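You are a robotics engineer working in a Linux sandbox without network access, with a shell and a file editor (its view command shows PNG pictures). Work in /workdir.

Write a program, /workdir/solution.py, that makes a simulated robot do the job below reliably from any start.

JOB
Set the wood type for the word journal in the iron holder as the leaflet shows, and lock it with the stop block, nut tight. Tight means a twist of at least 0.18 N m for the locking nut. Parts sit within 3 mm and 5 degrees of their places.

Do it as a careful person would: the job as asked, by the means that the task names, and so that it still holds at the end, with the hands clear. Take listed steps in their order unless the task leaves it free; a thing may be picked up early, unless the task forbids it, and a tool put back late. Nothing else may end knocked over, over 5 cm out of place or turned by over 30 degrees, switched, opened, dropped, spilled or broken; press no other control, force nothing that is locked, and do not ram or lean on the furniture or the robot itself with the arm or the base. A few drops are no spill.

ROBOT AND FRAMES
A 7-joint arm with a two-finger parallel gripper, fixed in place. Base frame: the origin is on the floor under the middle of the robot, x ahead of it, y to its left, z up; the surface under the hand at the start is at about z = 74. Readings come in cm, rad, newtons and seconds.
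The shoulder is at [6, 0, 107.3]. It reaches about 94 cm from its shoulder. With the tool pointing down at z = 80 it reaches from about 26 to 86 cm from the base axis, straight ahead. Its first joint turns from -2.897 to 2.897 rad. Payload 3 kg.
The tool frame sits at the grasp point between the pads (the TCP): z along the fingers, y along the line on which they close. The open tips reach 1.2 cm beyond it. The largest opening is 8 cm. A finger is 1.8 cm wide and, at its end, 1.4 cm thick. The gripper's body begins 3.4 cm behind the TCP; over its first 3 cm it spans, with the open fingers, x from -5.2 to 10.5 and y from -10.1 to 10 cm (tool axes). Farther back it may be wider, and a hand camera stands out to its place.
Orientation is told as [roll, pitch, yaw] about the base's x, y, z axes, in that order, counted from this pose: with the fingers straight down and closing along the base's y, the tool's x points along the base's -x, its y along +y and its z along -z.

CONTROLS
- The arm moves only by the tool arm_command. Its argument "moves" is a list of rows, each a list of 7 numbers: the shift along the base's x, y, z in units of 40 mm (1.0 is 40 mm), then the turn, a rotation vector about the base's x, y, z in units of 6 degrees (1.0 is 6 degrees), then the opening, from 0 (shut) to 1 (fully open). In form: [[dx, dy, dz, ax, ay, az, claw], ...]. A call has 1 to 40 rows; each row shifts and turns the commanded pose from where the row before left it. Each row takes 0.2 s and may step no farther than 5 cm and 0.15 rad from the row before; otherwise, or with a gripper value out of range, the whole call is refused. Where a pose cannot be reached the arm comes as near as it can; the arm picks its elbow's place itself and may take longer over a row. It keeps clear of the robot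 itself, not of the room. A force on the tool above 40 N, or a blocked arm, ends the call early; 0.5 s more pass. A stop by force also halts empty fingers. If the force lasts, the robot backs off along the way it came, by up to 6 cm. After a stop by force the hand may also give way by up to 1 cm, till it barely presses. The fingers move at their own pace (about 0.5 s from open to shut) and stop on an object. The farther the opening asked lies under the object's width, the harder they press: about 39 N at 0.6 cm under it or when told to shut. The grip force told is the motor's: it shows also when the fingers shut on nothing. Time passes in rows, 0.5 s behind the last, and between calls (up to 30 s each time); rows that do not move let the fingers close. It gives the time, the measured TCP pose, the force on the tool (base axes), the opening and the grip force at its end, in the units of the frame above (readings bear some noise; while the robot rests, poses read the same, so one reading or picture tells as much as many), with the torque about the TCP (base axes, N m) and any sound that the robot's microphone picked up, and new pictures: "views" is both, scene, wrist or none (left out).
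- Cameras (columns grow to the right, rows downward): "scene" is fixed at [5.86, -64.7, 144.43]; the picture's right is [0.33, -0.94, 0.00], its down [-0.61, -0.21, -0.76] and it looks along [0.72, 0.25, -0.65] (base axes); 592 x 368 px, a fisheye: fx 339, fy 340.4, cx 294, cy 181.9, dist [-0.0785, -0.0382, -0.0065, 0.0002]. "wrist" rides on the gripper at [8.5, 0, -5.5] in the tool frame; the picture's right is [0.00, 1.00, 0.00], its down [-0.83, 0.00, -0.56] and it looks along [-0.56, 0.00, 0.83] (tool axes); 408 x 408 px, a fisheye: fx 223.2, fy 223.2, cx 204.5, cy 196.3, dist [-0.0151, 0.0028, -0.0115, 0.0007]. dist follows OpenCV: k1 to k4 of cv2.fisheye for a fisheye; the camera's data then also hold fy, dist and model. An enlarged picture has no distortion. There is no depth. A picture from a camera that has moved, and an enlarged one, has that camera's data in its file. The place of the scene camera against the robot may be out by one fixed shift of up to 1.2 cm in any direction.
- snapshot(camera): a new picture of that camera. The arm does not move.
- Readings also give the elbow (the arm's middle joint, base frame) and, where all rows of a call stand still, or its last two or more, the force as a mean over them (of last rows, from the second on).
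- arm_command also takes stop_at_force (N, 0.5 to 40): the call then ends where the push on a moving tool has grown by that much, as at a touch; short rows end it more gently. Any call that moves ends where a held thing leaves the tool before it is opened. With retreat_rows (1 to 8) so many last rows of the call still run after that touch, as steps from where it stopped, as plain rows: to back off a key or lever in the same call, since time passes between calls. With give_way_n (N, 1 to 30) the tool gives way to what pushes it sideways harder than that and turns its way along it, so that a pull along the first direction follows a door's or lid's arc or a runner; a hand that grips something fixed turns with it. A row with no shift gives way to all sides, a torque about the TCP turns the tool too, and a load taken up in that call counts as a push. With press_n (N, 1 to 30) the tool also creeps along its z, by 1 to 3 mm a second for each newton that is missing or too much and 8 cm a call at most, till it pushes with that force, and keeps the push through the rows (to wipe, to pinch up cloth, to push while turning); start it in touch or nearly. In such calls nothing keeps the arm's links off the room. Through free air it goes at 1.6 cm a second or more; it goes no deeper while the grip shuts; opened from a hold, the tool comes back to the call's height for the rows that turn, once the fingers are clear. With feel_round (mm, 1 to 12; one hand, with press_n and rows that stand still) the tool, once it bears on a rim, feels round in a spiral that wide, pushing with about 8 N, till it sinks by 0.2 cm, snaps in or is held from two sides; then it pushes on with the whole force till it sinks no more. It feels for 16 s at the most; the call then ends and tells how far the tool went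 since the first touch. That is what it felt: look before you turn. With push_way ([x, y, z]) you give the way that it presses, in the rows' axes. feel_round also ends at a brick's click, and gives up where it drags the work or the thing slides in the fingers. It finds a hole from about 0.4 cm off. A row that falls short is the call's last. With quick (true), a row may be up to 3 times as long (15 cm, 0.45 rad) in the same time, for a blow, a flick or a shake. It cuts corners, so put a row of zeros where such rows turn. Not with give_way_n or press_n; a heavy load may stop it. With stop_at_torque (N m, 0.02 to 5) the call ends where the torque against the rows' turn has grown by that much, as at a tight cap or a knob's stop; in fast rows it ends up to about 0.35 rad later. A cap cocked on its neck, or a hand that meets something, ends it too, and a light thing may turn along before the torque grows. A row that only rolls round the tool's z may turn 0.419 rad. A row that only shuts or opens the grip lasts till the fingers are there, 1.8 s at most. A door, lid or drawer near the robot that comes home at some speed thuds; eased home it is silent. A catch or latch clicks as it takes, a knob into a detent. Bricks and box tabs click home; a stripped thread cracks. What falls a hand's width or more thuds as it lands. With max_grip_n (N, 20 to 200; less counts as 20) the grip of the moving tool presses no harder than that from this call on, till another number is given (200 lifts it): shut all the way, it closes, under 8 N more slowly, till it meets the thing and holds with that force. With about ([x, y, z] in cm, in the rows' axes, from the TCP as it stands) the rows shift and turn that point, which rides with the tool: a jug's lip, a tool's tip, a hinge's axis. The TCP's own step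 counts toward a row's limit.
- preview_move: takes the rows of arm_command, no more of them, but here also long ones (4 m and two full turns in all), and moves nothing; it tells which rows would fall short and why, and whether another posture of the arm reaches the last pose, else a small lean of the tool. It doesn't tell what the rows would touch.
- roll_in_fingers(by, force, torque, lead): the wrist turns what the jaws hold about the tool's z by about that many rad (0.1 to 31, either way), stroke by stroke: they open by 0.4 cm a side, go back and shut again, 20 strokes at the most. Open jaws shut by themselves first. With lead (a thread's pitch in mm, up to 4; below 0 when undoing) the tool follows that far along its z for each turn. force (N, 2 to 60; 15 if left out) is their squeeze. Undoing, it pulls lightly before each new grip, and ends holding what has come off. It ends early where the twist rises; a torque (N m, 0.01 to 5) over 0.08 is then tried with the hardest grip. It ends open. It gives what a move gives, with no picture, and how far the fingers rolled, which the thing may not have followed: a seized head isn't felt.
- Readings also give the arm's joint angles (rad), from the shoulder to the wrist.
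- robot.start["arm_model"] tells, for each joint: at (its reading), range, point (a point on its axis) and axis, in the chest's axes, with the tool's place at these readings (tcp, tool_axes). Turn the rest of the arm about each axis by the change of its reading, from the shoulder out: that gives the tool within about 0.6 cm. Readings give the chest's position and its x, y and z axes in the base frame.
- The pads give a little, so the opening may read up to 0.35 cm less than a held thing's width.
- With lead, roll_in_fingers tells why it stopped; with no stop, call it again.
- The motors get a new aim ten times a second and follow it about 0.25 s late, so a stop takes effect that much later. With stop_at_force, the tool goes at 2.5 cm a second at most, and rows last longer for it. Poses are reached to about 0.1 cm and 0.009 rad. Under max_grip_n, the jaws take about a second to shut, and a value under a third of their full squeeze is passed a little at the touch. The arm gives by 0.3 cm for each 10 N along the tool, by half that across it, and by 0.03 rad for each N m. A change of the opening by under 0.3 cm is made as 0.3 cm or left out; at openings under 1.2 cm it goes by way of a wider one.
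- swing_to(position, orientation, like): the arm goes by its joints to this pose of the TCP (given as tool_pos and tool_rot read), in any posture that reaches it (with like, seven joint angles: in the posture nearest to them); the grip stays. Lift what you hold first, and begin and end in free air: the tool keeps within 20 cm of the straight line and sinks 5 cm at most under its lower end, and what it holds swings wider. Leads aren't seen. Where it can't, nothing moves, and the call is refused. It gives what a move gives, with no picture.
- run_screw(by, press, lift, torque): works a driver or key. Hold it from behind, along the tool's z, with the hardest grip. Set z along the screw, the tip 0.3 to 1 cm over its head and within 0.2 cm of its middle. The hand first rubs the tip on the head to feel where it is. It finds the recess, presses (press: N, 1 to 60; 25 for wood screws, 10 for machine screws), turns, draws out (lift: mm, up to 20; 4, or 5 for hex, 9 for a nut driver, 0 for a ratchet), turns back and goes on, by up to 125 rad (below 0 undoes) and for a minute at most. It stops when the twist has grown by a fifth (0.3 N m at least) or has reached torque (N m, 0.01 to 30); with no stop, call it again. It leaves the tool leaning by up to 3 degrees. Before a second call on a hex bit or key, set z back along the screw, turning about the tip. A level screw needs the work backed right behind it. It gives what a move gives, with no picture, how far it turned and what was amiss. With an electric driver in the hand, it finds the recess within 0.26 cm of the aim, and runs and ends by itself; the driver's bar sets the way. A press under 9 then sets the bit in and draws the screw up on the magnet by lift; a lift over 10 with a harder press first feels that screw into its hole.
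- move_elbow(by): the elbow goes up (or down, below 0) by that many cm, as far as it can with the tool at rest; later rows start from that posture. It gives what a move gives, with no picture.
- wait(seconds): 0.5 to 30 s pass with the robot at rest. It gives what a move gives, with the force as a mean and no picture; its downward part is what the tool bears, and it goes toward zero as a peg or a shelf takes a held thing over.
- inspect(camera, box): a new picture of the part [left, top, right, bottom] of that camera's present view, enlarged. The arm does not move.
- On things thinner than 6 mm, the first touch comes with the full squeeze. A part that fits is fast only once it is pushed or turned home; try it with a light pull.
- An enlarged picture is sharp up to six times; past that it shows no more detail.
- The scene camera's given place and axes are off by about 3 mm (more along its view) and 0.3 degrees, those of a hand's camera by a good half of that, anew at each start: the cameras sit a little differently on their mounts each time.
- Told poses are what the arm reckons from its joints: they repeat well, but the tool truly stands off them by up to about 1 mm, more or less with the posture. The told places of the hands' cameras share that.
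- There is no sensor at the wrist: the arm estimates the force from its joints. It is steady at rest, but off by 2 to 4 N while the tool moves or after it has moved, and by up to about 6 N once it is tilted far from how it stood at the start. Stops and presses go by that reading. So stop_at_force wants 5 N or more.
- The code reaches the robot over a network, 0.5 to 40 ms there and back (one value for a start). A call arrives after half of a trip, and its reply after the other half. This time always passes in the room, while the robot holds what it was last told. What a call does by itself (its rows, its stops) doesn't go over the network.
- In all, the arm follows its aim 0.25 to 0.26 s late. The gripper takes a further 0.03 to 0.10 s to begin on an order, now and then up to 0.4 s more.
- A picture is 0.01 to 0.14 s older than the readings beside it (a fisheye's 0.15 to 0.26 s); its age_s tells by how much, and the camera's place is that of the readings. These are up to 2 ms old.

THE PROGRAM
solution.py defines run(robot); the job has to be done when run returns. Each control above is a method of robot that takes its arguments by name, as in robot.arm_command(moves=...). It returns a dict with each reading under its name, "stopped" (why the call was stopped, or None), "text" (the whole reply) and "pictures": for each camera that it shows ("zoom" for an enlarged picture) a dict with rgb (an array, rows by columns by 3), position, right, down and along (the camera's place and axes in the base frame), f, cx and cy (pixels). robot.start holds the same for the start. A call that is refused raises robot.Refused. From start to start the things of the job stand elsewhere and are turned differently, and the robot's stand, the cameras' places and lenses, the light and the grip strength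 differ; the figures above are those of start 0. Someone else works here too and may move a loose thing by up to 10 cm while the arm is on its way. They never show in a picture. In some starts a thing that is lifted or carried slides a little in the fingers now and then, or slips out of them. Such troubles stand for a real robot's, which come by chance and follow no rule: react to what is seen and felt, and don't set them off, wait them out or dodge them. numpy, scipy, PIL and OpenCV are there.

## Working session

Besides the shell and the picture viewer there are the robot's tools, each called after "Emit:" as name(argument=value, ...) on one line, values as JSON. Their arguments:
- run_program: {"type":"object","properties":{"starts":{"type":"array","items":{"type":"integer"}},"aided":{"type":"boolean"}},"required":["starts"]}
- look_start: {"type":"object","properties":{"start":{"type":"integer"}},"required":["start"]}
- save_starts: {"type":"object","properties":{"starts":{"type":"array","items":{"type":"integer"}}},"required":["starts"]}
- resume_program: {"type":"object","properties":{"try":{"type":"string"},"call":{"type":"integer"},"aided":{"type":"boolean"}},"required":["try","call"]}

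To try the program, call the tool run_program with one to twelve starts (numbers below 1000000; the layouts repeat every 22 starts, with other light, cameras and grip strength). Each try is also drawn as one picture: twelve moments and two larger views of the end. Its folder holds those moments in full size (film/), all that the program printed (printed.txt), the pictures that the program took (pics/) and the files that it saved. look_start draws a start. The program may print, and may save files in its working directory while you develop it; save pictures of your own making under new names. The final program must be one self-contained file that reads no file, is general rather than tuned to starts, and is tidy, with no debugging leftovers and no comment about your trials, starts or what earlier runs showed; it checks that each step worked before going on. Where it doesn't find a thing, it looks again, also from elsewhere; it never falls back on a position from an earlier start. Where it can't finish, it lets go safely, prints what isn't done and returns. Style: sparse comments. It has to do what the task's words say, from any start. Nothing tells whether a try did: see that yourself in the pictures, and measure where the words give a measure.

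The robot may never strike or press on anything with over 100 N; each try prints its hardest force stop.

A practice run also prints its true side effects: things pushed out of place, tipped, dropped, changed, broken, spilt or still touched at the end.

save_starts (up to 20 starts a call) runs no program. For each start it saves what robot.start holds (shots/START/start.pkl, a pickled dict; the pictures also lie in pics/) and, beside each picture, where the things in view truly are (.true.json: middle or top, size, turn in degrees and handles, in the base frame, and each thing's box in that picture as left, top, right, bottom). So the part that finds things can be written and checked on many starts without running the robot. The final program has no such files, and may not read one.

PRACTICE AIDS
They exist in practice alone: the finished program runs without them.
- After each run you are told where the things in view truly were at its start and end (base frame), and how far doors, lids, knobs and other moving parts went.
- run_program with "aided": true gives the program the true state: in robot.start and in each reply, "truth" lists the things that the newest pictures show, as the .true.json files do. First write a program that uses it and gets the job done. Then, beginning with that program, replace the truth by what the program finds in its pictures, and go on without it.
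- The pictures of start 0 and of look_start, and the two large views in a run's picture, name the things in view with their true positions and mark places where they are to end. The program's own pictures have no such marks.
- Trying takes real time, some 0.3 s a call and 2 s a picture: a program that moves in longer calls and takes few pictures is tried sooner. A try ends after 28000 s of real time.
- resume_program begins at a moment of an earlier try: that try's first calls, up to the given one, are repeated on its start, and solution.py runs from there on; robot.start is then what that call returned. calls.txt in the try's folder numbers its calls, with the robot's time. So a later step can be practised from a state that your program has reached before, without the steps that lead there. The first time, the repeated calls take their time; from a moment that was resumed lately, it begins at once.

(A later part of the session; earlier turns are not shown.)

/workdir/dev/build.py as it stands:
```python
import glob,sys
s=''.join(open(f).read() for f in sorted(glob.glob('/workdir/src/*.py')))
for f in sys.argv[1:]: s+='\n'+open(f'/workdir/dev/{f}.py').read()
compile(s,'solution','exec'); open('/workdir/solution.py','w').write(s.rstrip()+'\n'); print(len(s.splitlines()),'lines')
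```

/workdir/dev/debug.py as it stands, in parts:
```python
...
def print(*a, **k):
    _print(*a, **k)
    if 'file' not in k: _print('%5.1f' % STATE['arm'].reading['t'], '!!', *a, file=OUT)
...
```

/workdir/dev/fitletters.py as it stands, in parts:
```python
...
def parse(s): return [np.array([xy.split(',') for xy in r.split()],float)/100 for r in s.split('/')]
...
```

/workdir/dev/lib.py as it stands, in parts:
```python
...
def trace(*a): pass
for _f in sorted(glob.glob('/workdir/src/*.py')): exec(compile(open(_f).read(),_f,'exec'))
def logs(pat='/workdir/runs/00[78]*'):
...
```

```bash
cd /workdir && grep -v "saw" runs/026_start55/trace.txt | grep -v " at r" | cut -c1-220 | head -62
```

```text
  4.5 holder 0.59 [-0.02,0.14] -0.03
  8.5 leaflet [[-22.08,18.78,-0.78],[22.32,18.85,-0.78],[0.1,33.05,23.91]]
 24.0 holder 0.69 [0.14,-0.01] 0.01 [-0.2,-0.04,0.07] [-0.06,0.13,-0.01]
 63.6 doubt 0.0
 63.6 doubt 0.0
 63.6 doubt 0.6
 63.6 doubt 0.0
 69.5 unwind [-1.1,-0.64,2.21,1.88,0.58,0.45,-3.06]
 79.2 unwound [0.65,-0.43,0.02,2.38,0.01,1.19,-0.01] [0.01,0.02,0.0] t: 79.2
tool_pos: [38.84, 26.21, 112.3]
tool_rot: [0.0, -0.002, 0.674]
force: [0.2, 1.1, 0.4]
moment: [0.0, 0.01, -0.03]
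gripper_width: 8.0
grip_force: 0.2
joint angles: [0.651, -0.426, 0.019, 2.375, 
 85.9 gone J
 96.2 doubt 0.6
      preview: "would fall short: row 1, 2, 3, 4, 5 (row 1: the arm would meet the robot's body; short by 2.8 cm and 0.017 rad; another posture o
115.1 unwind [2.11,-1.06,-1.81,1.74,-1.42,0.88,-2.4]
123.0 unwound [0.66,-0.43,0.01,2.38,0.01,1.19,-0.0] [-0.0,0.01,0.01] t: 123.0
tool_pos: [38.83, 26.2, 112.31]
tool_rot: [0.0, -0.003, 0.674]
force: [0.4, 0.1, 0.3]
moment: [-0.04, -0.08, 0.03]
gripper_width: 8.0
grip_force: 0.1
joint angles: [0.658, -0.428, 0.014, 2.37
136.5 doubt 1.0
157.8 doubt 0.6
173.5 unwind [1.73,-1.09,-1.72,1.74,-0.96,1.17,-0.69]
179.5 unwound [0.66,-0.43,0.01,2.38,0.01,1.19,-0.01] [-0.05,0.01,0.01] t: 179.5
tool_pos: [38.78, 26.2, 112.31]
tool_rot: [0.005, -0.002, 0.674]
force: [-0.4, 1.2, -0.1]
moment: [-0.15, -0.21, 0.15]
gripper_width: 8.0
grip_force: 0.0
joint angles: [0.66, -0.428, 0.01, 2.
192.2 doubt 1.0
210.3 doubt 0.6
239.6 doubt 1.0
280.3 doubt 0.6
283.8 !! Not set: the J block, the O block, the U block, the R block, the N block, the A block, the L block, the flower block, the stop block, the nut.
calls 255 pics 95 real 373
joints [2.5,-1.1,-1.09,-1.81,0.91,-1.5,0.17,-3.39,115.0] [283.8,2.39,1.09,2.21,3.03,0.79,1.58,1.46,139.89]
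```

```bash
cd /workdir && python3 dev/build.py debug && cat > dev/verify.py <<'E'
"""usage: verify.py < pasted 'truly, at the end' lines"""
import sys,re,numpy as np
want=dict(j=10.325,o=8.39,u=5.975,r=3.635,n=1.245,a=-1.375,l=-3.66,flower=-6.01,stop=-9.28,locking=-9.28)
for line in sys.stdin:
    if 'at the end' not in line: continue
    T={}
    for m in re.finditer(r'([a-z ]+) middle \[([^\]]+)\], turned (-?[\d.]+)',line):
        n=m.group(1).split(); n=n[1] if n[0]=='letter' else n[0]
        T[n]=(np.array(eval(m.group(2))),float(m.group(3)))
    p,y=T['iron']; c,s=np.cos(np.radians(y)),np.sin(np.radians(y))
    out=[]
    for n,x in want.items():
        if n not in T: out.append(n+'?'); continue
        d=T[n][0]-p; q=np.array([c*d[0]+s*d[1]-x,-s*d[0]+c*d[1]]); per=180 if n in('o','flower','stop') else 360
        a=(T[n][1]-y+per/2)%per-per/2
        out.append('%s %.2f/%.1f/%s'%(n,np.hypot(*q),T[n][0][2],'' if n=='locking' else '%.0f'%a))
    print(' '.join(out))
E
```

```text
1802 lines
```

Emit:
run_program(starts=[100,101,102,103,104,105,106,107,108,109,110])

```text
start 100: the program ran to its end; ended at 370 s after 257 calls; force stops 0; side effects: none; picture: runs/027_start100/film.png
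truly, at the start (base frame, cm): letter j block middle [60.6, -10.0, 75.2], turned 148.0 degrees; letter o block middle [66.0, 62.3, 75.8], turned 58.0 degrees; letter u block middle [75.9, -2.7, 76.1], turned 15.0 degrees; letter r block middle [73.1, 55.0, 76.1], turned -146.0 degrees; letter n block middle [70.7, 18.4, 76.1], turned 136.0 degrees; letter a block middle [63.0, 56.0, 76.1], turned 64.0 degrees; letter l block middle [72.8, 37.9, 76.1], turned -4.0 degrees; flower block middle [47.6, -2.6, 75.2], turned -155.0 degrees; stop block middle [70.1, 28.8, 75.9], turned -76.0 degrees; locking nut middle [71.2, 9.3, 75.6], turned -153.0 degrees; brown muslin middle [56.0, -23.3, 76.6], its own corners [[53.9, -23.8, 74.1], [57.5, -31.0, 74.8], [53.3, -17.4, 79.4], [59.1, -11.4, 74.1]], 13% lying open
truly, at the end (base frame, cm): letter j block middle [62.5, 18.3, 77.3], turned -90.0 degrees; letter o block middle [68.5, 66.5, 75.2], turned 71.0 degrees; letter u block middle [75.9, -2.7, 76.1], turned 15.0 degrees; letter r block middle [73.1, 55.0, 76.1], turned -146.0 degrees; letter n block middle [70.7, 18.4, 76.1], turned 136.0 degrees; letter a block middle [63.0, 56.0, 76.1], turned 64.0 degrees; letter l block middle [72.8, 37.9, 76.1], turned -4.0 degrees; flower block middle [47.6, -2.6, 75.2], turned -155.0 degrees; stop block middle [70.1, 28.8, 75.9], turned -76.0 degrees; locking nut middle [71.2, 9.3, 75.6], turned -153.0 degrees; iron type holder middle [62.5, 28.5, 77.0], turned -90.0 degrees; letter e block middle [63.5, 8.5, 76.1], turned -90.0 degrees; blue project board middle [64.5, 28.5, 74.4], turned -90.0 degrees; letter t block middle [63.5, 48.5, 76.1], turned -90.0 degrees; type leaflet middle [90.4, 29.0, 87.3], turned -89.0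 degrees
While setting the O block: stopped in row 9: the held thing left the tool; the commanded pose is now the measured one.
While setting the O block: the hand has no room to take it.
While setting the O block: the hand has no room to take it.
While setting the O block: the hand has no room to take it.
While setting the O block: the hand has no room to take it.
While setting the O block: the hand has no room to take it.
While setting the O block: the hand has no room to take it.
While setting the O block: the hand has no room to take it.
While setting the O block: the hand has no room to take it.
While setting the O block: the hand has no room to take it.
Gave up: the O block could not be set.
Not set: the O block, the U block, the R block, the N block, the A block, the L block, the flower block, the stop block, the nut.

start 101: the program ran to its end; ended at 725 s after 411 calls; force stops 0; side effects: none; picture: runs/027_start101/film.png
truly, at the start (base frame, cm): letter j block middle [62.3, -11.6, 76.1], turned -54.0 degrees; letter o block middle [57.8, 44.2, 76.1], turned 123.0 degrees; letter u block middle [69.0, -20.9, 75.2], turned 125.0 degrees; letter r block middle [73.1, 44.2, 76.1], turned -157.0 degrees; letter n block middle [74.3, 1.5, 76.1], turned 50.0 degrees; letter a block middle [60.8, 53.0, 75.7], turned 35.0 degrees; letter l block middle [72.9, 34.7, 76.1], turned 52.0 degrees; flower block middle [53.1, -11.6, 76.1], turned 69.0 degrees; stop block middle [78.4, 25.8, 75.4], turned 176.0 degrees; locking nut middle [78.1, 18.1, 75.2], turned 85.0 degrees; brown muslin middle [56.0, -33.3, 76.6], its own corners [[53.9, -33.8, 74.1], [57.5, -41.0, 74.8], [53.3, -27.5, 79.5], [59.1, -21.4, 74.1]], 13% lying open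; letter e block middle [63.5, -1.5, 76.1], turned -90.0 degrees
truly, at the end (base frame, cm): letter j block middle [62.5, 8.1, 77.3], turned -90.0 degrees; letter o block middle [62.5, 10.1, 77.3], turned 90.0 degrees; letter u block middle [62.5, 12.5, 77.3], turned -90.0 degrees; letter r block middle [62.5, 14.8, 77.3], turned -90.0 degrees; letter n block middle [62.5, 17.2, 77.3], turned -90.0 degrees; letter a block middle [62.5, 19.8, 77.3], turned -90.0 degrees; letter l block middle [62.5, 22.1, 77.3], turned -90.0 degrees; flower block middle [62.5, 24.4, 77.3], turned 90.0 degrees; stop block middle [62.5, 27.7, 77.1], turned -90.0 degrees; locking nut middle [62.5, 27.8, 78.8], turned -131.0 degrees; iron type holder middle [62.5, 18.5, 77.0], turned -90.0 degrees; letter t block middle [63.5, 38.5, 76.1], turned -90.0 degrees; blue project board middle [64.5, 18.5, 74.4], turned -90.0 degrees; type leaflet middle [91.5, 18.5, 87.3], turned -90.0 degrees; letter e block middle [63.5, -1.5, 76.1], turned -90.0 degrees
The type is set and locked.

start 102: the program ran to its end; ended at 689 s after 385 calls; force stops 0; side effects: none; picture: runs/027_start102/film.png
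truly, at the start (base frame, cm): letter j block middle [77.4, 23.6, 76.1], turned 63.0 degrees; letter o block middle [35.6, 61.1, 76.1], turned -90.0 degrees; letter u block middle [74.7, 32.0, 76.1], turned -39.0 degrees; letter r block middle [45.3, 68.9, 76.1], turned 87.0 degrees; letter n block middle [70.2, 46.3, 75.8], turned -176.0 degrees; letter a block middle [28.2, 57.9, 76.1], turned -15.0 degrees; letter l block middle [61.1, 42.3, 76.1], turned -135.0 degrees; flower block middle [73.7, 16.4, 75.8], turned -147.0 degrees; stop block middle [57.3, 54.2, 75.9], turned 145.0 degrees; locking nut middle [51.8, 56.8, 75.6], turned 23.0 degrees; iron type holder middle [52.3, 43.1, 77.0], turned -45.0 degrees; blue project board middle [53.7, 44.5, 74.4], turned -45.0 degrees
truly, at the end (base frame, cm): letter j block middle [59.7, 35.8, 77.3], turned -45.0 degrees; letter o block middle [58.3, 37.2, 77.3], turned -45.0 degrees; letter u block middle [56.6, 38.9, 77.3], turned -45.0 degrees; letter r block middle [54.9, 40.5, 77.3], turned -45.0 degrees; letter n block middle [53.3, 42.2, 77.3], turned -45.0 degrees; letter a block middle [51.4, 44.0, 77.3], turned -45.0 degrees; letter l block middle [49.8, 45.6, 77.3], turned -45.0 degrees; flower block middle [48.1, 47.3, 77.3], turned 135.0 degrees; stop block middle [45.7, 49.6, 77.1], turned 135.0 degrees; locking nut middle [45.7, 49.7, 78.8], turned 30.0 degrees; iron type holder middle [52.3, 43.1, 77.0], turned -45.0 degrees; letter t block middle [38.9, 58.0, 76.1], turned -45.0 degrees; blue project board middle [53.8, 44.5, 74.4], turned -45.0 degrees; type leaflet middle [72.3, 63.6, 87.3], turned -44.0 degrees; letter e block middle [67.2, 29.7, 76.1], turned -45.0 degrees
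The type is set and locked.

start 103: the program ran to its end; ended at 771 s after 431 calls; force stops 0; side effects: none; picture: runs/027_start103/film.png
truly, at the start (base frame, cm): letter j block middle [77.1, 40.2, 74.7], turned -171.0 degrees; letter o block middle [20.9, 72.0, 75.2], turned -38.0 degrees; letter u block middle [81.9, 25.1, 75.2], turned 163.0 degrees; letter r block middle [38.7, 73.0, 76.1], turned -168.0 degrees; letter n block middle [64.4, 51.9, 75.8], turned 10.0 degrees; letter a block middle [30.3, 59.6, 76.1], turned 47.0 degrees; letter l block middle [43.8, 69.1, 76.1], turned 48.0 degrees; flower block middle [63.1, 21.5, 76.1], turned 76.0 degrees; stop block middle [48.3, 61.6, 75.9], turned 121.0 degrees; locking nut middle [72.3, 45.8, 74.7], turned -151.0 degrees; letter t block middle [35.4, 61.5, 76.1], turned -45.0 degrees; yellow t-shirt middle [10.2, 80.8, 77.2], its own corners (two of the hem, then the upper outer ends) [[4.9, 74.9, 74.1], [9.4, 80.6, 74.1], [20.6, 77.3, 74.1], [0.9, 82.3, 74.1]], the middle of its top edge [17.7, 85.1, 74.5], 20% lying open
truly, at the end (base frame, cm): letter j block middle [56.1, 39.4, 77.3], turned -45.0 degrees; letter o block middle [54.8, 40.7, 77.3], turned -45.0 degrees; letter u block middle [53.0, 42.4, 77.3], turned -45.0 degrees; letter r block middle [51.4, 44.0, 77.3], turned -45.0 degrees; letter n block middle [49.7, 45.7, 77.3], turned -45.0 degrees; letter a block middle [47.8, 47.6, 77.3], turned -45.0 degrees; letter l block middle [46.2, 49.2, 77.3], turned -45.0 degrees; flower block middle [44.6, 50.9, 77.3], turned 135.0 degrees; stop block middle [42.2, 53.2, 77.1], turned 135.0 degrees; locking nut middle [42.2, 53.2, 78.8], turned -127.0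 degrees; iron type holder middle [48.8, 46.6, 77.0], turned -45.0 degrees; letter t block middle [35.4, 61.5, 76.1], turned -45.0 degrees; blue project board middle [50.2, 48.1, 74.4], turned -45.0 degrees; type leaflet middle [69.3, 67.2, 87.3], turned -45.0 degrees; letter e block middle [63.7, 33.2, 76.1], turned -45.0 degrees
While setting the R block: stopped in row 13: the held thing left the tool; the commanded pose is now the measured one.
The type is set and locked.

start 104: the program ran to its end; ended at 793 s after 461 calls; force stops 0; side effects: none; picture: runs/027_start104/film.png
truly, at the start (base frame, cm): letter j block middle [72.5, 33.6, 76.1], turned -67.0 degrees; letter o block middle [20.7, 74.9, 75.2], turned -173.0 degrees; letter u block middle [79.0, 28.5, 75.2], turned -62.0 degrees; letter r block middle [34.6, 78.9, 76.1], turned -164.0 degrees; letter n block middle [50.8, 58.5, 76.1], turned 175.0 degrees; letter a block middle [20.8, 65.9, 76.1], turned 150.0 degrees; letter l block middle [43.6, 66.8, 76.1], turned -110.0 degrees; flower block middle [52.1, 24.2, 75.2], turned 136.0 degrees; stop block middle [38.9, 74.2, 75.9], turned -34.0 degrees; locking nut middle [63.9, 52.5, 75.1], turned 151.0 degrees; letter e block middle [60.1, 36.8, 76.1], turned -45.0 degrees
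truly, at the end (base frame, cm): letter j block middle [52.6, 42.9, 77.3], turned -45.0 degrees; letter o block middle [51.2, 44.2, 77.3], turned 135.0 degrees; letter u block middle [49.5, 45.9, 77.3], turned -45.0 degrees; letter r block middle [47.8, 47.6, 77.3], turned -45.0 degrees; letter n block middle [46.2, 49.3, 77.3], turned -45.0 degrees; letter a block middle [44.3, 51.1, 77.3], turned -45.0 degrees; letter l block middle [42.7, 52.7, 77.3], turned -45.0 degrees; flower block middle [41.0, 54.4, 77.3], turned 135.0 degrees; stop block middle [38.7, 56.7, 77.1], turned -45.0 degrees; locking nut middle [38.7, 56.8, 78.8], turned -136.0 degrees; iron type holder middle [45.3, 50.2, 77.0], turned -45.0 degrees; letter t block middle [31.8, 65.0, 76.1], turned -45.0 degrees; blue project board middle [46.7, 51.6, 74.4], turned -45.0 degrees; type leaflet middle [65.7, 70.7, 87.3], turned -45.0 degrees; letter e block middle [60.1, 36.8, 76.1], turned -45.0 degrees
While setting the A block: stopped in row 5: the held thing left the tool; the commanded pose is now the measured one.
While setting the stop block: stopped in row 7: the held thing left the tool; the commanded pose is now the measured one.
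The type is set and locked.

start 105: the program ran to its end; ended at 634 s after 367 calls; force stops 0; side effects: none; picture: runs/027_start105/film.png
truly, at the start (base frame, cm): letter j block middle [62.2, -33.8, 76.1], turned -63.0 degrees; letter o block middle [55.3, 29.5, 76.1], turned -4.0 degrees; letter u block middle [75.5, -32.2, 76.1], turned -164.0 degrees; letter r block middle [73.3, 23.2, 76.1], turned 116.0 degrees; letter n block middle [70.9, -3.7, 76.1], turned -134.0 degrees; letter a block middle [65.8, 25.6, 76.1], turned -169.0 degrees; letter l block middle [78.5, 19.7, 75.2], turned -86.0 degrees; flower block middle [49.4, -29.8, 75.2], turned 26.0 degrees; stop block middle [77.6, -2.3, 75.6], turned 36.0 degrees; locking nut middle [75.3, -10.4, 75.6], turned 165.0 degrees; iron type holder middle [62.5, -1.5, 77.0], turned -90.0 degrees; letter t block middle [63.5, 18.5, 76.1], turned -90.0 degrees; blue project board middle [64.5, -1.5, 74.4], turned -90.0 degrees
truly, at the end (base frame, cm): letter j block middle [62.5, -11.9, 77.3], turned -90.0 degrees; letter o block middle [62.6, -9.9, 77.3], turned -90.0 degrees; letter u block middle [62.5, -7.5, 77.3], turned -90.0 degrees; letter r block middle [62.5, -5.2, 77.3], turned -90.0 degrees; letter n block middle [62.5, -2.8, 77.3], turned -90.0 degrees; letter a block middle [62.5, -0.2, 77.3], turned -90.0 degrees; letter l block middle [62.5, 2.1, 77.3], turned -90.0 degrees; flower block middle [62.5, 4.4, 77.3], turned 90.0 degrees; stop block middle [62.5, 7.7, 77.1], turned 90.0 degrees; locking nut middle [62.5, 7.8, 78.8], turned -157.0 degrees; iron type holder middle [62.5, -1.5, 77.0], turned -90.0 degrees; letter t block middle [63.5, 18.5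, 76.1], turned -90.0 degrees; blue project board middle [64.5, -1.5, 74.4], turned -90.0 degrees; type leaflet middle [91.5, -1.5, 87.3], turned -90.0 degrees; letter e block middle [63.5, -21.5, 76.1], turned -90.0 degrees
The type is set and locked.

start 106: the program ran to its end; ended at 697 s after 450 calls; force stops 0; side effects: none; picture: runs/027_start106/film.png
truly, at the start (base frame, cm): letter j block middle [73.0, -37.5, 75.2], turned 98.0 degrees; letter o block middle [56.8, 16.6, 76.1], turned -44.0 degrees; letter u block middle [70.4, -26.7, 76.1], turned -176.0 degrees; letter r block middle [72.4, 32.7, 75.7], turned 50.0 degrees; letter n block middle [78.1, -19.2, 75.7], turned 103.0 degrees; letter a block middle [64.0, 22.8, 76.1], turned -108.0 degrees; letter l block middle [73.8, 21.0, 76.1], turned 148.0 degrees; flower block middle [57.5, -31.4, 76.1], turned -14.0 degrees; stop block middle [71.2, 11.7, 75.9], turned -90.0 degrees; locking nut middle [71.0, 6.4, 75.6], turned 10.0 degrees; letter e block middle [63.5, -21.5, 76.1], turned -90.0 degrees; iron type holder middle [62.5, -1.5, 77.0], turned -90.0 degrees; blue project board middle [64.5, -1.5, 74.4], turned -90.0 degrees
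truly, at the end (base frame, cm): letter j block middle [62.5, -11.8, 77.3], turned -90.0 degrees; letter o block middle [62.4, -9.9, 77.3], turned -90.0 degrees; letter u block middle [62.4, -7.5, 77.3], turned -90.0 degrees; letter r block middle [62.4, -5.2, 77.3], turned -90.0 degrees; letter n block middle [62.4, -2.8, 77.3], turned -90.0 degrees; letter a block middle [62.4, -0.2, 77.3], turned -90.0 degrees; letter l block middle [62.4, 2.1, 77.3], turned -90.0 degrees; flower block middle [62.3, 4.5, 77.3], turned 90.0 degrees; stop block middle [62.3, 7.8, 77.1], turned -89.0 degrees; locking nut middle [62.3, 7.8, 78.8], turned 30.0 degrees; iron type holder middle [62.4, -1.5, 77.0], turned -90.0 degrees; letter t block middle [63.5, 18.5, 76.1], turned -90.0 degrees; blue project board middle [64.5, -1.5, 74.4], turned -90.0 degrees; type leaflet middle [90.7, -1.7, 87.3], turned -90.0 degrees; letter e block middle [63.5, -21.5, 76.1], turned -90.0 degrees
While setting the J block: the fingers did not get it.
While setting the N block: stopped in row 17: the held thing left the tool; the commanded pose is now the measured one.
While setting the flower block: stopped in row 13: the held thing left the tool; the commanded pose is now the measured one.
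While setting the stop block: stopped in row 8: the held thing left the tool; the commanded pose is now the measured one.
The type is set and locked.

start 107: the program ran to its end; ended at 636 s after 366 calls; force stops 0; side effects: none; picture: runs/027_start107/film.png
truly, at the start (base frame, cm): letter j block middle [74.3, -9.1, 76.1], turned -36.0 degrees; letter o block middle [56.9, 43.4, 76.1], turned 97.0 degrees; letter u block middle [77.2, -15.8, 75.7], turned 49.0 degrees; letter r block middle [80.7, 44.8, 75.2], turned 80.0 degrees; letter n block middle [75.7, -0.9, 76.1], turned 79.0 degrees; letter a block middle [56.2, 51.3, 76.1], turned -12.0 degrees; letter l block middle [75.1, 23.7, 76.1], turned -43.0 degrees; flower block middle [47.6, -7.7, 75.2], turned -142.0 degrees; stop block middle [78.4, 12.6, 75.5], turned 160.0 degrees; locking nut middle [70.3, 30.9, 75.6], turned -65.0 degrees; letter t block middle [63.5, 38.5, 76.1], turned -90.0 degrees; yellow t-shirt middle [59.3, 69.9, 77.2], its own corners (two of the hem, then the upper outer ends) [[51.4, 69.5, 74.1], [58.6, 70.3, 74.1], [64.2, 60.1, 74.1], [53.8, 77.6, 74.1]], the middle of its top edge [67.7, 67.7, 74.5], 20% lying open; iron type holder middle [62.5, 18.5, 77.0], turned -90.0 degrees; blue project board middle [64.5, 18.5, 74.4], turned -90.0 degrees
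truly, at the end (base frame, cm): letter j block middle [62.5, 8.1, 77.3], turned -90.0 degrees; letter o block middle [62.5, 10.1, 77.3], turned 90.0 degrees; letter u block middle [62.4, 12.5, 77.3], turned -90.0 degrees; letter r block middle [62.5, 14.8, 77.3], turned -90.0 degrees; letter n block middle [62.4, 17.2, 77.3], turned -90.0 degrees; letter a block middle [62.5, 19.8, 77.3], turned -90.0 degrees; letter l block middle [62.4, 22.1, 77.3], turned -90.0 degrees; flower block middle [62.4, 24.4, 77.3], turned -90.0 degrees; stop block middle [62.5, 27.7, 77.1], turned -90.0 degrees; locking nut middle [62.4, 27.8, 78.8], turned -78.0 degrees; iron type holder middle [62.5, 18.5, 77.0], turned -90.0 degrees; letter t block middle [63.5, 38.5, 76.1], turned -90.0 degrees; blue project board middle [64.5, 18.5, 74.4], turned -90.0 degrees; type leaflet middle [91.5, 18.5, 87.3], turned -90.0 degrees; letter e block middle [63.5, -1.5, 76.1], turned -90.0 degrees
The type is set and locked.

start 108: the program ran to its end; ended at 769 s after 450 calls; force stops 0; side effects: none; picture: runs/027_start108/film.png
truly, at the start (base frame, cm): letter j block middle [74.7, -19.2, 76.1], turned -151.0 degrees; letter o block middle [68.3, 49.5, 75.2], turned 160.0 degrees; letter u block middle [82.7, -16.5, 75.7], turned -152.0 degrees; letter r block middle [79.2, 48.4, 75.1], turned -118.0 degrees; letter n block middle [80.5, -8.8, 76.1], turned 19.0 degrees; letter a block middle [60.2, 44.5, 76.1], turned -60.0 degrees; letter l block middle [74.3, 13.3, 76.1], turned 46.0 degrees; flower block middle [55.7, -11.6, 75.7], turned -63.0 degrees; stop block middle [79.4, 23.7, 75.9], turned 93.0 degrees; locking nut middle [71.7, 29.0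, 75.6], turned 100.0 degrees; brown muslin middle [61.0, -38.3, 76.6], its own corners [[58.9, -38.8, 74.1], [62.5, -46.0, 74.8], [58.3, -32.5, 79.5], [64.1, -26.4, 74.1]], 13% lying open; letter e block middle [68.5, -6.5, 76.1], turned -90.0 degrees
truly, at the end (base frame, cm): letter j block middle [67.5, 3.2, 77.3], turned -90.0 degrees; letter o block middle [67.5, 5.1, 77.3], turned 90.0 degrees; letter u block middle [67.4, 7.5, 77.3], turned -90.0 degrees; letter r block middle [67.5, 9.8, 77.3], turned -90.0 degrees; letter n block middle [67.4, 12.2, 77.3], turned -90.0 degrees; letter a block middle [67.5, 14.8, 77.3], turned -90.0 degrees; letter l block middle [67.5, 17.1, 77.3], turned -90.0 degrees; flower block middle [67.5, 19.5, 77.3], turned -90.0 degrees; stop block middle [67.5, 22.9, 77.1], turned 90.0 degrees; locking nut middle [67.4, 22.8, 78.8], turned 90.0 degrees; iron type holder middle [67.5, 13.5, 77.0], turned -90.0 degrees; letter t block middle [68.5, 33.5, 76.1], turned -90.0 degrees; blue project board middle [69.5, 13.5, 74.4], turned -90.0 degrees; type leaflet middle [95.1, 11.1, 87.3], turned -91.0 degrees; letter e block middle [68.5, -6.5, 76.1], turned -90.0 degrees
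While setting the J block: stopped in row 4: the held thing left the tool; the commanded pose is now the measured one.
While setting the J block: the fingers did not get it.
The type is set and locked.

start 109: the program ran to its end; ended at 720 s after 456 calls; force stops 0; side effects: none; picture: runs/027_start109/film.png
truly, at the start (base frame, cm): letter j block middle [64.4, -8.6, 76.1], turned -3.0 degrees; letter o block middle [56.6, 52.9, 75.7], turned 172.0 degrees; letter u block middle [78.6, -11.7, 75.6], turned -60.0 degrees; letter r block middle [73.1, 44.7, 76.1], turned 86.0 degrees; letter n block middle [72.3, 11.6, 76.1], turned 141.0 degrees; letter a block middle [67.6, 55.1, 75.2], turned 104.0 degrees; letter l block middle [69.6, 16.3, 76.1], turned 100.0 degrees; flower block middle [54.4, -11.3, 76.1], turned -85.0 degrees; stop block middle [69.9, 29.4, 75.9], turned -36.0 degrees; locking nut middle [75.7, 39.3, 75.6], turned 56.0 degrees; iron type holder middle [62.5, 18.5, 77.0], turned -90.0 degrees; letter e block middle [63.5, -1.5, 76.1], turned -90.0 degrees; blue project board middle [64.5, 18.5, 74.4], turned -90.0 degrees; letter t block middle [63.5, 38.5, 76.1], turned -90.0 degrees
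truly, at the end (base frame, cm): letter j block middle [62.5, 8.1, 77.3], turned -90.0 degrees; letter o block middle [62.5, 10.1, 77.3], turned 90.0 degrees; letter u block middle [62.5, 12.5, 77.3], turned -90.0 degrees; letter r block middle [62.5, 14.8, 77.3], turned -90.0 degrees; letter n block middle [62.5, 17.2, 77.3], turned -90.0 degrees; letter a block middle [62.5, 19.8, 77.3], turned -90.0 degrees; letter l block middle [62.5, 22.1, 77.3], turned -90.0 degrees; flower block middle [62.5, 24.4, 77.3], turned -90.0 degrees; stop block middle [62.4, 27.8, 77.1], turned -90.0 degrees; locking nut middle [62.5, 27.8, 78.8], turned 54.0 degrees; iron type holder middle [62.5, 18.5, 77.0], turned -90.0 degrees; letter t block middle [63.5, 38.5, 76.1], turned -90.0 degrees; blue project board middle [64.5, 18.5, 74.4], turned -90.0 degrees; type leaflet middle [89.6, 15.2, 87.3], turned -88.0 degrees; letter e block middle [63.5, -1.5, 76.1], turned -90.0 degrees
While setting the J block: it no longer lies where it was seen.
While setting the nut: stopped in row 11: the held thing left the tool; the commanded pose is now the measured one.
The type is set and locked.

start 110: the program ran to its end; ended at 677 s after 398 calls; force stops 0; side effects: none; picture: runs/027_start110/film.png
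truly, at the start (base frame, cm): letter j block middle [72.1, 42.3, 76.1], turned 145.0 degrees; letter o block middle [23.7, 66.3, 76.1], turned -7.0 degrees; letter u block middle [79.1, 41.0, 75.2], turned 63.0 degrees; letter r block middle [34.2, 80.8, 76.1], turned -149.0 degrees; letter n block middle [65.8, 47.0, 76.1], turned -110.0 degrees; letter a block middle [23.3, 73.6, 76.1], turned 164.0 degrees; letter l block middle [55.6, 50.4, 76.1], turned 22.0 degrees; flower block middle [64.8, 23.8, 76.1], turned 45.0 degrees; stop block middle [62.2, 52.8, 75.9], turned -167.0 degrees; locking nut middle [41.4, 69.1, 75.6], turned -116.0 degrees; iron type holder middle [45.3, 50.2, 77.0], turned -45.0 degrees; blue project board middle [46.7, 51.6, 74.4], turned -45.0 degrees; letter t block middle [31.8, 65.1, 76.1], turned -45.0 degrees; letter e block middle [60.1, 36.8, 76.1], turned -45.0 degrees
truly, at the end (base frame, cm): letter j block middle [52.6, 42.9, 77.3], turned -45.0 degrees; letter o block middle [51.3, 44.3, 77.3], turned -45.0 degrees; letter u block middle [49.6, 46.0, 77.3], turned -45.0 degrees; letter r block middle [47.9, 47.6, 77.3], turned -45.0 degrees; letter n block middle [46.2, 49.3, 77.3], turned -45.0 degrees; letter a block middle [44.4, 51.1, 77.3], turned -45.0 degrees; letter l block middle [42.8, 52.8, 77.3], turned -45.0 degrees; flower block middle [41.1, 54.4, 77.3], turned 135.0 degrees; stop block middle [38.7, 56.8, 77.1], turned -45.0 degrees; locking nut middle [38.7, 56.8, 78.8], turned -92.0 degrees; iron type holder middle [45.3, 50.2, 77.0], turned -45.0 degrees; letter t block middle [31.8, 65.1, 76.1], turned -45.0 degrees; blue project board middle [46.7, 51.6, 74.4], turned -45.0 degrees; type leaflet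 middle [61.8, 73.9, 87.3], turned -45.0 degrees; letter e block middle [60.1, 36.8, 76.1], turned -45.0 degrees
While setting the A block: the hand has no room to set it.
The type is set and locked.
```

```bash
cd /workdir; grep -v "saw" runs/027_start100/trace.txt | cut -c1-200 | head -60; grep -h "^joints\|unwind" runs/027_*/trace.txt
```

```text
  4.9 holder 0.45 [-0.02,0.11] -0.35
  9.3 leaflet [[-22.18,16.89,-0.78],[22.22,17.43,-0.78],[-0.15,31.36,23.93]]
 24.8 holder 0.56 [-0.19,0.05] 0.33 [-0.15,-0.08,0.44] [0.03,0.3,-0.17]
 61.5 examined J 0.86 0.89 0.0 [60.62,-9.94,75.15]
 61.5 square 0.24 4.97
 70.0 hover 0.94 [-0.05,-0.02,0.01]
 74.6 gripped 3.33 22.4 3.39 [0.07,0.03,-0.04] [-4.1,-1.0,-0.6]
 81.9 in hand 0.86 [-0.17,-0.04,-0.04] [-0.03,1.27,0.01]
 81.9 holder 0.56 [-0.0,0.03] -0.09
 92.5 down [-0.02,0.03,-0.05] [-1.5,0.5,-1.0] False
 94.8 slid [-0.19,-0.0,0.04] [0.0,4.5,-1.7] False
 98.8 seated J 0.79 [-0.06,-0.02,0.0] [-0.0,-0.0,0.35]
111.9 examined O 0.9 0.92 24.53 [66.1,62.29,75.86]
111.9 shift O 1.33 4.97 [0.35,0.28,-0.89]
116.8 hover 0.92 [-0.04,0.09,0.02]
121.4 gripped 3.33 23.2 3.38 [0.03,-0.0,0.04] [-1.0,-1.3,0.8]
      stopped: stopped in row 9: the held thing left the tool; the commanded pose is now the measured one [-1.2, 0.6, -1.2] call 95
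123.5 !! While setting the O block: stopped in row 9: the held thing left the tool; the commanded pose is now the measured one.
129.8 holder 0.53 [0.08,0.01] 0.07
131.4 seated J 0.58 [-0.05,-0.03,0.0] [0.0,0.0,0.11]
164.0 examined O 0.88 0.79 91.76 [68.6,66.59,74.72]
164.0 !! While setting the O block: the hand has no room to take it.
174.6 holder 0.54 [0.08,0.03] 0.04
176.3 seated J 0.58 [-0.04,-0.03,0.0] [0.0,0.0,0.16]
188.1 examined O 0.94 0.89 90.0 [68.58,66.57,75.16]
188.1 !! While setting the O block: the hand has no room to take it.
198.9 holder 0.54 [0.11,0.03] 0.03
200.6 seated J 0.58 [-0.05,-0.03,0.0] [0.0,0.0,0.22]
212.3 examined O 0.93 0.91 90.5 [68.63,66.57,74.99]
212.3 !! While setting the O block: the hand has no room to take it.
223.1 holder 0.53 [0.08,0.04] 0.04
224.8 seated J 0.59 [-0.05,-0.04,0.0] [0.0,0.0,0.08]
236.3 examined O 0.95 0.91 90.0 [68.6,66.55,75.16]
236.3 !! While setting the O block: the hand has no room to take it.
246.8 holder 0.54 [0.07,0.02] 0.05
248.5 seated J 0.59 [-0.04,-0.01,0.0] [0.0,0.0,0.18]
260.3 examined O 0.91 0.85 90.0 [68.58,66.57,75.16]
260.3 !! While setting the O block: the hand has no room to take it.
270.9 holder 0.51 [0.08,0.05] 0.08
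272.6 seated J 0.58 [-0.05,-0.05,0.0] [0.0,0.0,0.13]
284.5 examined O 0.84 0.66 90.0 [68.58,66.58,75.16]
284.5 !! While setting the O block: the hand has no room to take it.
295.7 holder 0.55 [0.08,0.07] 0.02
297.4 seated J 0.59 [-0.03,-0.03,0.0] [0.0,0.0,0.15]
309.1 examined O 0.94 0.89 90.0 [68.59,66.55,75.16]
309.1 !! While setting the O block: the hand has no room to take it.
319.9 holder 0.54 [0.09,0.03] 0.05
321.6 seated J 0.59 [-0.05,-0.03,0.0] [0.0,0.0,0.15]
332.8 examined O 0.88 0.82 90.78 [68.64,66.58,74.97]
332.8 !! While setting the O block: the hand has no room to take it.
343.1 holder 0.54 [0.05,0.01] 0.03
344.8 seated J 0.6 [-0.06,-0.01,0.0] [0.0,0.0,0.12]
356.3 examined O 0.84 0.73 91.88 [68.69,66.6,74.81]
356.3 !! While setting the O block: the hand has no room to take it.
367.1 holder 0.53 [0.1,0.04] 0.06
368.9 seated J 0.58 [-0.04,-0.03,0.0] [0.0,0.0,0.21]
368.9 !! Gave up: the O block could not be set.
370.3 !! Not set: the O block, the U block, the R block, the N block, the A block, the L block, the flower block, the stop block, the nut.
calls 257 pics 111 real 616
joints [2.9,-0.54,-0.48,-0.31,0.69,-1.53,0.08,-3.45,104.09] [370.3,0.91,1.44,0.92,2.98,0.46,1.48,1.81,139.61]
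joints [2.9,-0.54,-0.48,-0.31,0.69,-1.53,0.08,-3.45,104.09] [370.3,0.91,1.44,0.92,2.98,0.46,1.48,1.81,139.61]
joints [2.4,-0.2,-0.45,-1.3,0.96,-0.91,0.11,-3.24,110.6] [724.9,1.31,1.23,0.33,2.94,1.35,1.49,2.07,139.92]
joints [2.6,0.13,-0.1,-0.56,0.74,-0.86,0.32,-2.06,107.91] [689.1,1.26,1.3,0.45,2.33,0.58,1.53,2.07,139.6]
joints [2.7,0.21,-0.1,-0.78,0.88,-0.96,0.15,-3.42,109.7] [770.9,1.43,1.25,0.43,2.43,0.76,1.51,2.07,139.58]
joints [2.7,0.46,-0.27,-1.08,0.87,-0.83,0.1,-3.36,106.3] [792.8,2.18,1.39,0.51,2.8,1.4,1.61,2.07,139.9]
joints [1.9,-0.59,-0.31,-0.53,0.95,-0.51,0.13,-2.6,113.7] [634.3,0.72,1.12,0.9,2.46,0.57,1.57,2.07,139.8]
joints [2.1,-1.19,-0.29,-0.5,0.93,-0.89,-0.01,-1.72,112.0] [696.7,0.66,1.18,0.91,2.46,0.53,1.56,2.07,139.91]
joints [2.6,-0.13,-0.44,-1.26,0.62,-1.01,0.12,-3.28,102.41] [635.7,1.31,1.52,-0.03,2.9,1.17,1.84,2.07,139.9]
joints [2.5,-0.4,-0.3,-1.11,0.68,-0.87,0.05,-3.5,102.11] [768.8,1.14,1.52,0.58,2.76,1.36,1.53,2.06,139.91]
joints [1.9,-0.25,-0.46,-0.93,0.63,-0.82,0.1,-3.25,104.41] [720.5,1.28,1.4,0.29,2.95,0.99,1.4,2.0,139.89]
joints [2.9,0.68,-0.26,-1.08,0.82,-0.65,0.12,-3.46,105.9] [677.3,1.93,1.42,0.2,2.79,1.15,1.57,2.07,139.8]
```

View /workdir/runs/027_start100/film.png

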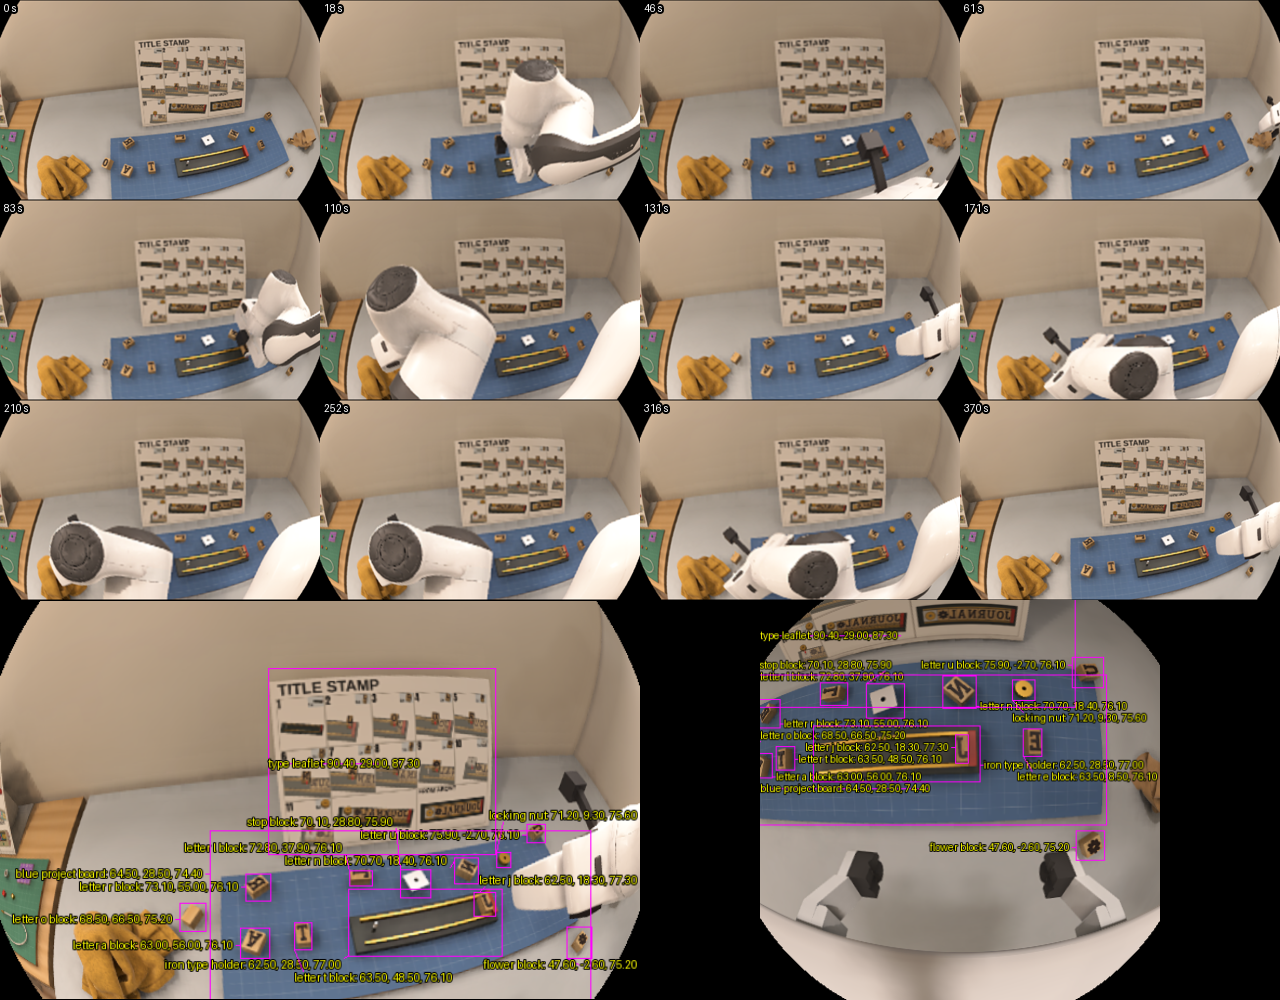

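```bash
cd /workdir && for s in 106 108 110; do echo == $s; grep -v " saw " runs/027_start$s/trace.txt | grep -B7 -A9 "did not get\|no room to set" | cut -c1-170; done
```

```text
== 106
  4.2 holder 0.5 [-0.0,0.3] -0.19
  8.3 leaflet [[-21.42,18.41,-0.78],[22.98,18.41,-0.78],[0.78,32.52,23.98]]
 24.0 holder 0.66 [0.03,-0.27] 0.25 [-0.03,-0.11,-0.21] [0.07,0.18,-0.18]
 56.4 examined J 0.89 0.88 0.0 [72.93,-37.48,75.15]
 56.4 square 0.2 4.97
 62.7 hover 0.93 [-0.03,0.02,-0.07]
 67.6 gripped 0.0 22.4 3.38 [0.02,0.02,-0.01] [-1.8,1.0,0.3]
 68.9 !! While setting the J block: the fingers did not get it.
 75.3 holder 0.46 [-0.02,0.04] -0.15
 82.3 examined J 0.86 0.91 0.0 [63.14,-36.73,75.15]
 82.3 square 0.19 4.97
 85.5 hover 0.93 [-0.02,-0.02,-0.08]
 90.1 gripped 3.31 29.5 3.38 [0.01,-0.09,0.03] [-1.2,1.3,0.2]
 99.0 in hand 0.85 [-0.2,0.03,0.01] [0.0,1.34,0.01]
 99.0 holder 0.79 [0.02,-0.02] -0.05
109.8 down [0.05,0.03,0.02] [-0.8,0.3,0.1] False
111.9 slid [-0.21,0.01,0.07] [-0.6,3.3,0.2] False
== 108
      stopped: stopped in row 4: the held thing left the tool; the commanded pose is now the measured one [-1.3, -0.8, 0.0] call 68
 85.9 !! While setting the J block: stopped in row 4: the held thing left the tool; the commanded pose is now the measured one.
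 91.6 holder 0.5 [-0.07,-0.0] -0.02
103.0 examined J 0.86 0.93 0.0 [74.06,-13.87,76.05]
103.0 square 0.01 4.97
106.6 hover 0.94 [-0.04,-0.0,-0.07]
111.2 gripped 0.0 34.1 3.38 [0.09,-0.05,0.07] [-1.3,0.0,2.5]
112.6 !! While setting the J block: the fingers did not get it.
118.5 holder 0.53 [-0.05,-0.03] -0.05
123.7 examined J 0.85 0.92 0.0 [65.23,-15.83,76.05]
123.7 square 0.01 4.97
127.8 hover 0.93 [-0.03,0.01,-0.1]
132.4 gripped 3.3 44.5 3.38 [0.02,-0.02,-0.02] [-0.5,0.5,0.7]
137.0 in hand 0.8 [-0.02,-0.07,-0.04] [-0.05,1.53,0.03]
137.0 holder 0.84 [0.02,0.02] -0.02
147.7 down [-0.06,0.0,-0.05] [-1.0,0.8,2.1] False
150.2 slid [-0.27,0.05,0.08] [-1.6,7.0,0.8] False
== 110
291.6 seated N 0.71 [0.01,-0.0,-0.0] [0.0,0.0,0.22]
294.5 examined A 0.9 0.91 0.0 [23.36,73.79,76.05]
294.5 square 0.26 4.97
301.7 hover 0.92 [-0.11,-0.11,0.07]
306.3 gripped 3.31 38.3 3.38 [0.04,-0.03,-0.08] [-0.3,0.7,0.8]
314.2 in hand 0.88 [-0.04,-0.1,-0.13] [-0.04,0.73,0.0]
314.2 holder 0.37 [-0.0,0.0] 0.1
314.2 !! While setting the A block: the hand has no room to set it.
320.9 put [0.06,-0.0,0.05] [-1.0,-0.5,2.2] None [23.89,-6.64,2.09]
327.0 holder 0.5 [0.04,0.05] 0.12
328.2 seated J 0.6 [0.04,0.05,0.0] [-0.0,0.0,0.23]
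328.2 seated O 0.59 [0.06,0.03,0.0] [-0.0,0.0,0.19]
328.2 seated U 0.66 [0.07,0.04,0.0] [-0.0,0.0,0.37]
328.2 seated R 0.55 [0.06,0.01,0.0] [-0.0,0.0,-0.07]
328.2 seated N 0.72 [0.07,0.01,0.0] [-0.0,0.0,0.14]
330.7 examined A 0.9 0.9 0.0 [57.66,28.84,76.05]
330.7 square 0.05 4.97
```

```bash
cd /workdir && cat > dev/build.py <<'E'
import glob,sys,re
s=''.join(open(f).read() for f in sorted(glob.glob('/workdir/src/*.py')))
if len(sys.argv)==1: s=re.sub(r'(?m)^ *trace\(.*\n','',s)
for f in sys.argv[1:]: s+='\n'+open(f'/workdir/dev/{f}.py').read()
compile(s,'solution','exec'); open('/workdir/solution.py','w').write(s.rstrip()+'\n'); print(len(s.splitlines()),'lines')
E
python3 dev/build.py; awk 'length>120{print FILENAME":"FNR": "length": "$0}' solution.py; python3 -m pyflakes solution.py 2>&1 | head; python3 - <<'E'
import ast,collections,re
s=open('/workdir/solution.py').read(); t=ast.parse(s)
words=collections.Counter(re.findall(r'[A-Za-z_]\w*',s))
for n in ast.walk(t):
    if isinstance(n,(ast.FunctionDef,ast.ClassDef)) and words[n.name]<2: print('unused def',n.name)
    if isinstance(n,ast.FunctionDef):
        st={x.id for x in ast.walk(n) if isinstance(x,ast.Name) and isinstance(x.ctx,ast.Store)}|{a.arg for a in n.args.args}
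        ld={x.id for x in ast.walk(n) if isinstance(x,ast.Name) and isinstance(x.ctx,ast.Load)}
        for v in st-ld-{'_'}: print('unused local',n.name,v)
for n in t.body:
    if isinstance(n,ast.Assign):
        for x in ast.walk(n):
            if isinstance(x,ast.Name) and isinstance(x.ctx,ast.Store) and words[x.id]<2: print('unused const',x.id)
print({w:c for w,c in words.items() if w in('snapshot','least_squares','wrap','PALM','sample')})
E
```

```text
1737 lines
solution.py:228: 122:         for number, prism in sorted(enumerate(self.prisms, 1), key=lambda p: -max(p[1].z0 - height, height - p[1].z1, 0)):
solution.py:331: 124:                                               Prism(BRASS, [circle(0.7, sides=28)], -0.75, -0.25), *bore(0.32, 0.75)], True)
solution.py:636: 121:             cv2.fillConvexPoly(image, cv2.convexHull(((on_level - self.corner)[:, :2] * self.scale).astype(np.int32)), 1)
solution.py:694: 123:     for patch in plan.patches((redness(plan.rgb) - 0.5 * np.abs(yellowness(plan.rgb)) > 0.13) & on_board & plan.seen, 1.5):
solution.py:869: 122:             if np.linalg.norm(goal.p - self.tool.p) < within and np.abs(turn_vector(goal.R @ self.tool.R.T)).max() < 0.01:
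solution.py:937: 125:         tops = [b.pose.p[2] + b.half[2] for b in [self.slab(), HOLDER_BOXES[0].at(self.holder)] + [p.box for p in self.row()]
solution.py:1237: 122:         x, (sorts, support) = fit_edges(views, edges, place, np.zeros(9), [*spread, *np.repeat(mount_spread, 3)], reaches)
solution.py:1301: 122:             if all(p.box.distance(point) > 0.3 for p in bench.loose) and all(length([point, b]) > 1 for b in self.blanks):
solution.py:1339: 130:         flat = refine(kind, Pose(part.pose.p + sight * rise / sight[2], R), views, COARSE[1:] + FINE, FLAT, self.bench.fittings())
solution.py:1367: 129:         other = max(self.slants()[1:], key=lambda toward: angle_between(toward, sight) + 0.3 * (toward @ unit(SHOULDER - point)))
solution.py:1448: 122:         fresh = [g for g in grasps if not any(length([g.tool.p, tool.p]) < 0.7 and (g.tool.R * tool.R).sum(0).min() > 0.95
solution.py:1487: 134:             self.go(glide(tool, tool.moved(min(rise, 1.5) * Z), 0.5) + glide(tool.moved(min(rise, 1.5) * Z), tool.moved(rise * Z), 2))
solution.py:1520: 121:         near = [p for p in bench.loose if p is not part and p.kind.name in STEPS and length([p.pose.p, part.pose.p]) < 7]
solution.py:1623: 131:         readings = [refine(part.kind, bench.holder @ part.pose.moved(-d * X), [view], spread=FLAT, boxes=others) for d in (0, 0.4)]
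solution.py:1716: 122:             well = attempt(f'setting {TITLES[name]}', self.advance, name) if well else attempt('recovering', self.recover)
python3.13: No module named pyflakes
unused def __call__
unused def __matmul__
{'least_squares': 1, 'wrap': 2, 'sample': 12, 'PALM': 2, 'snapshot': 3}
```

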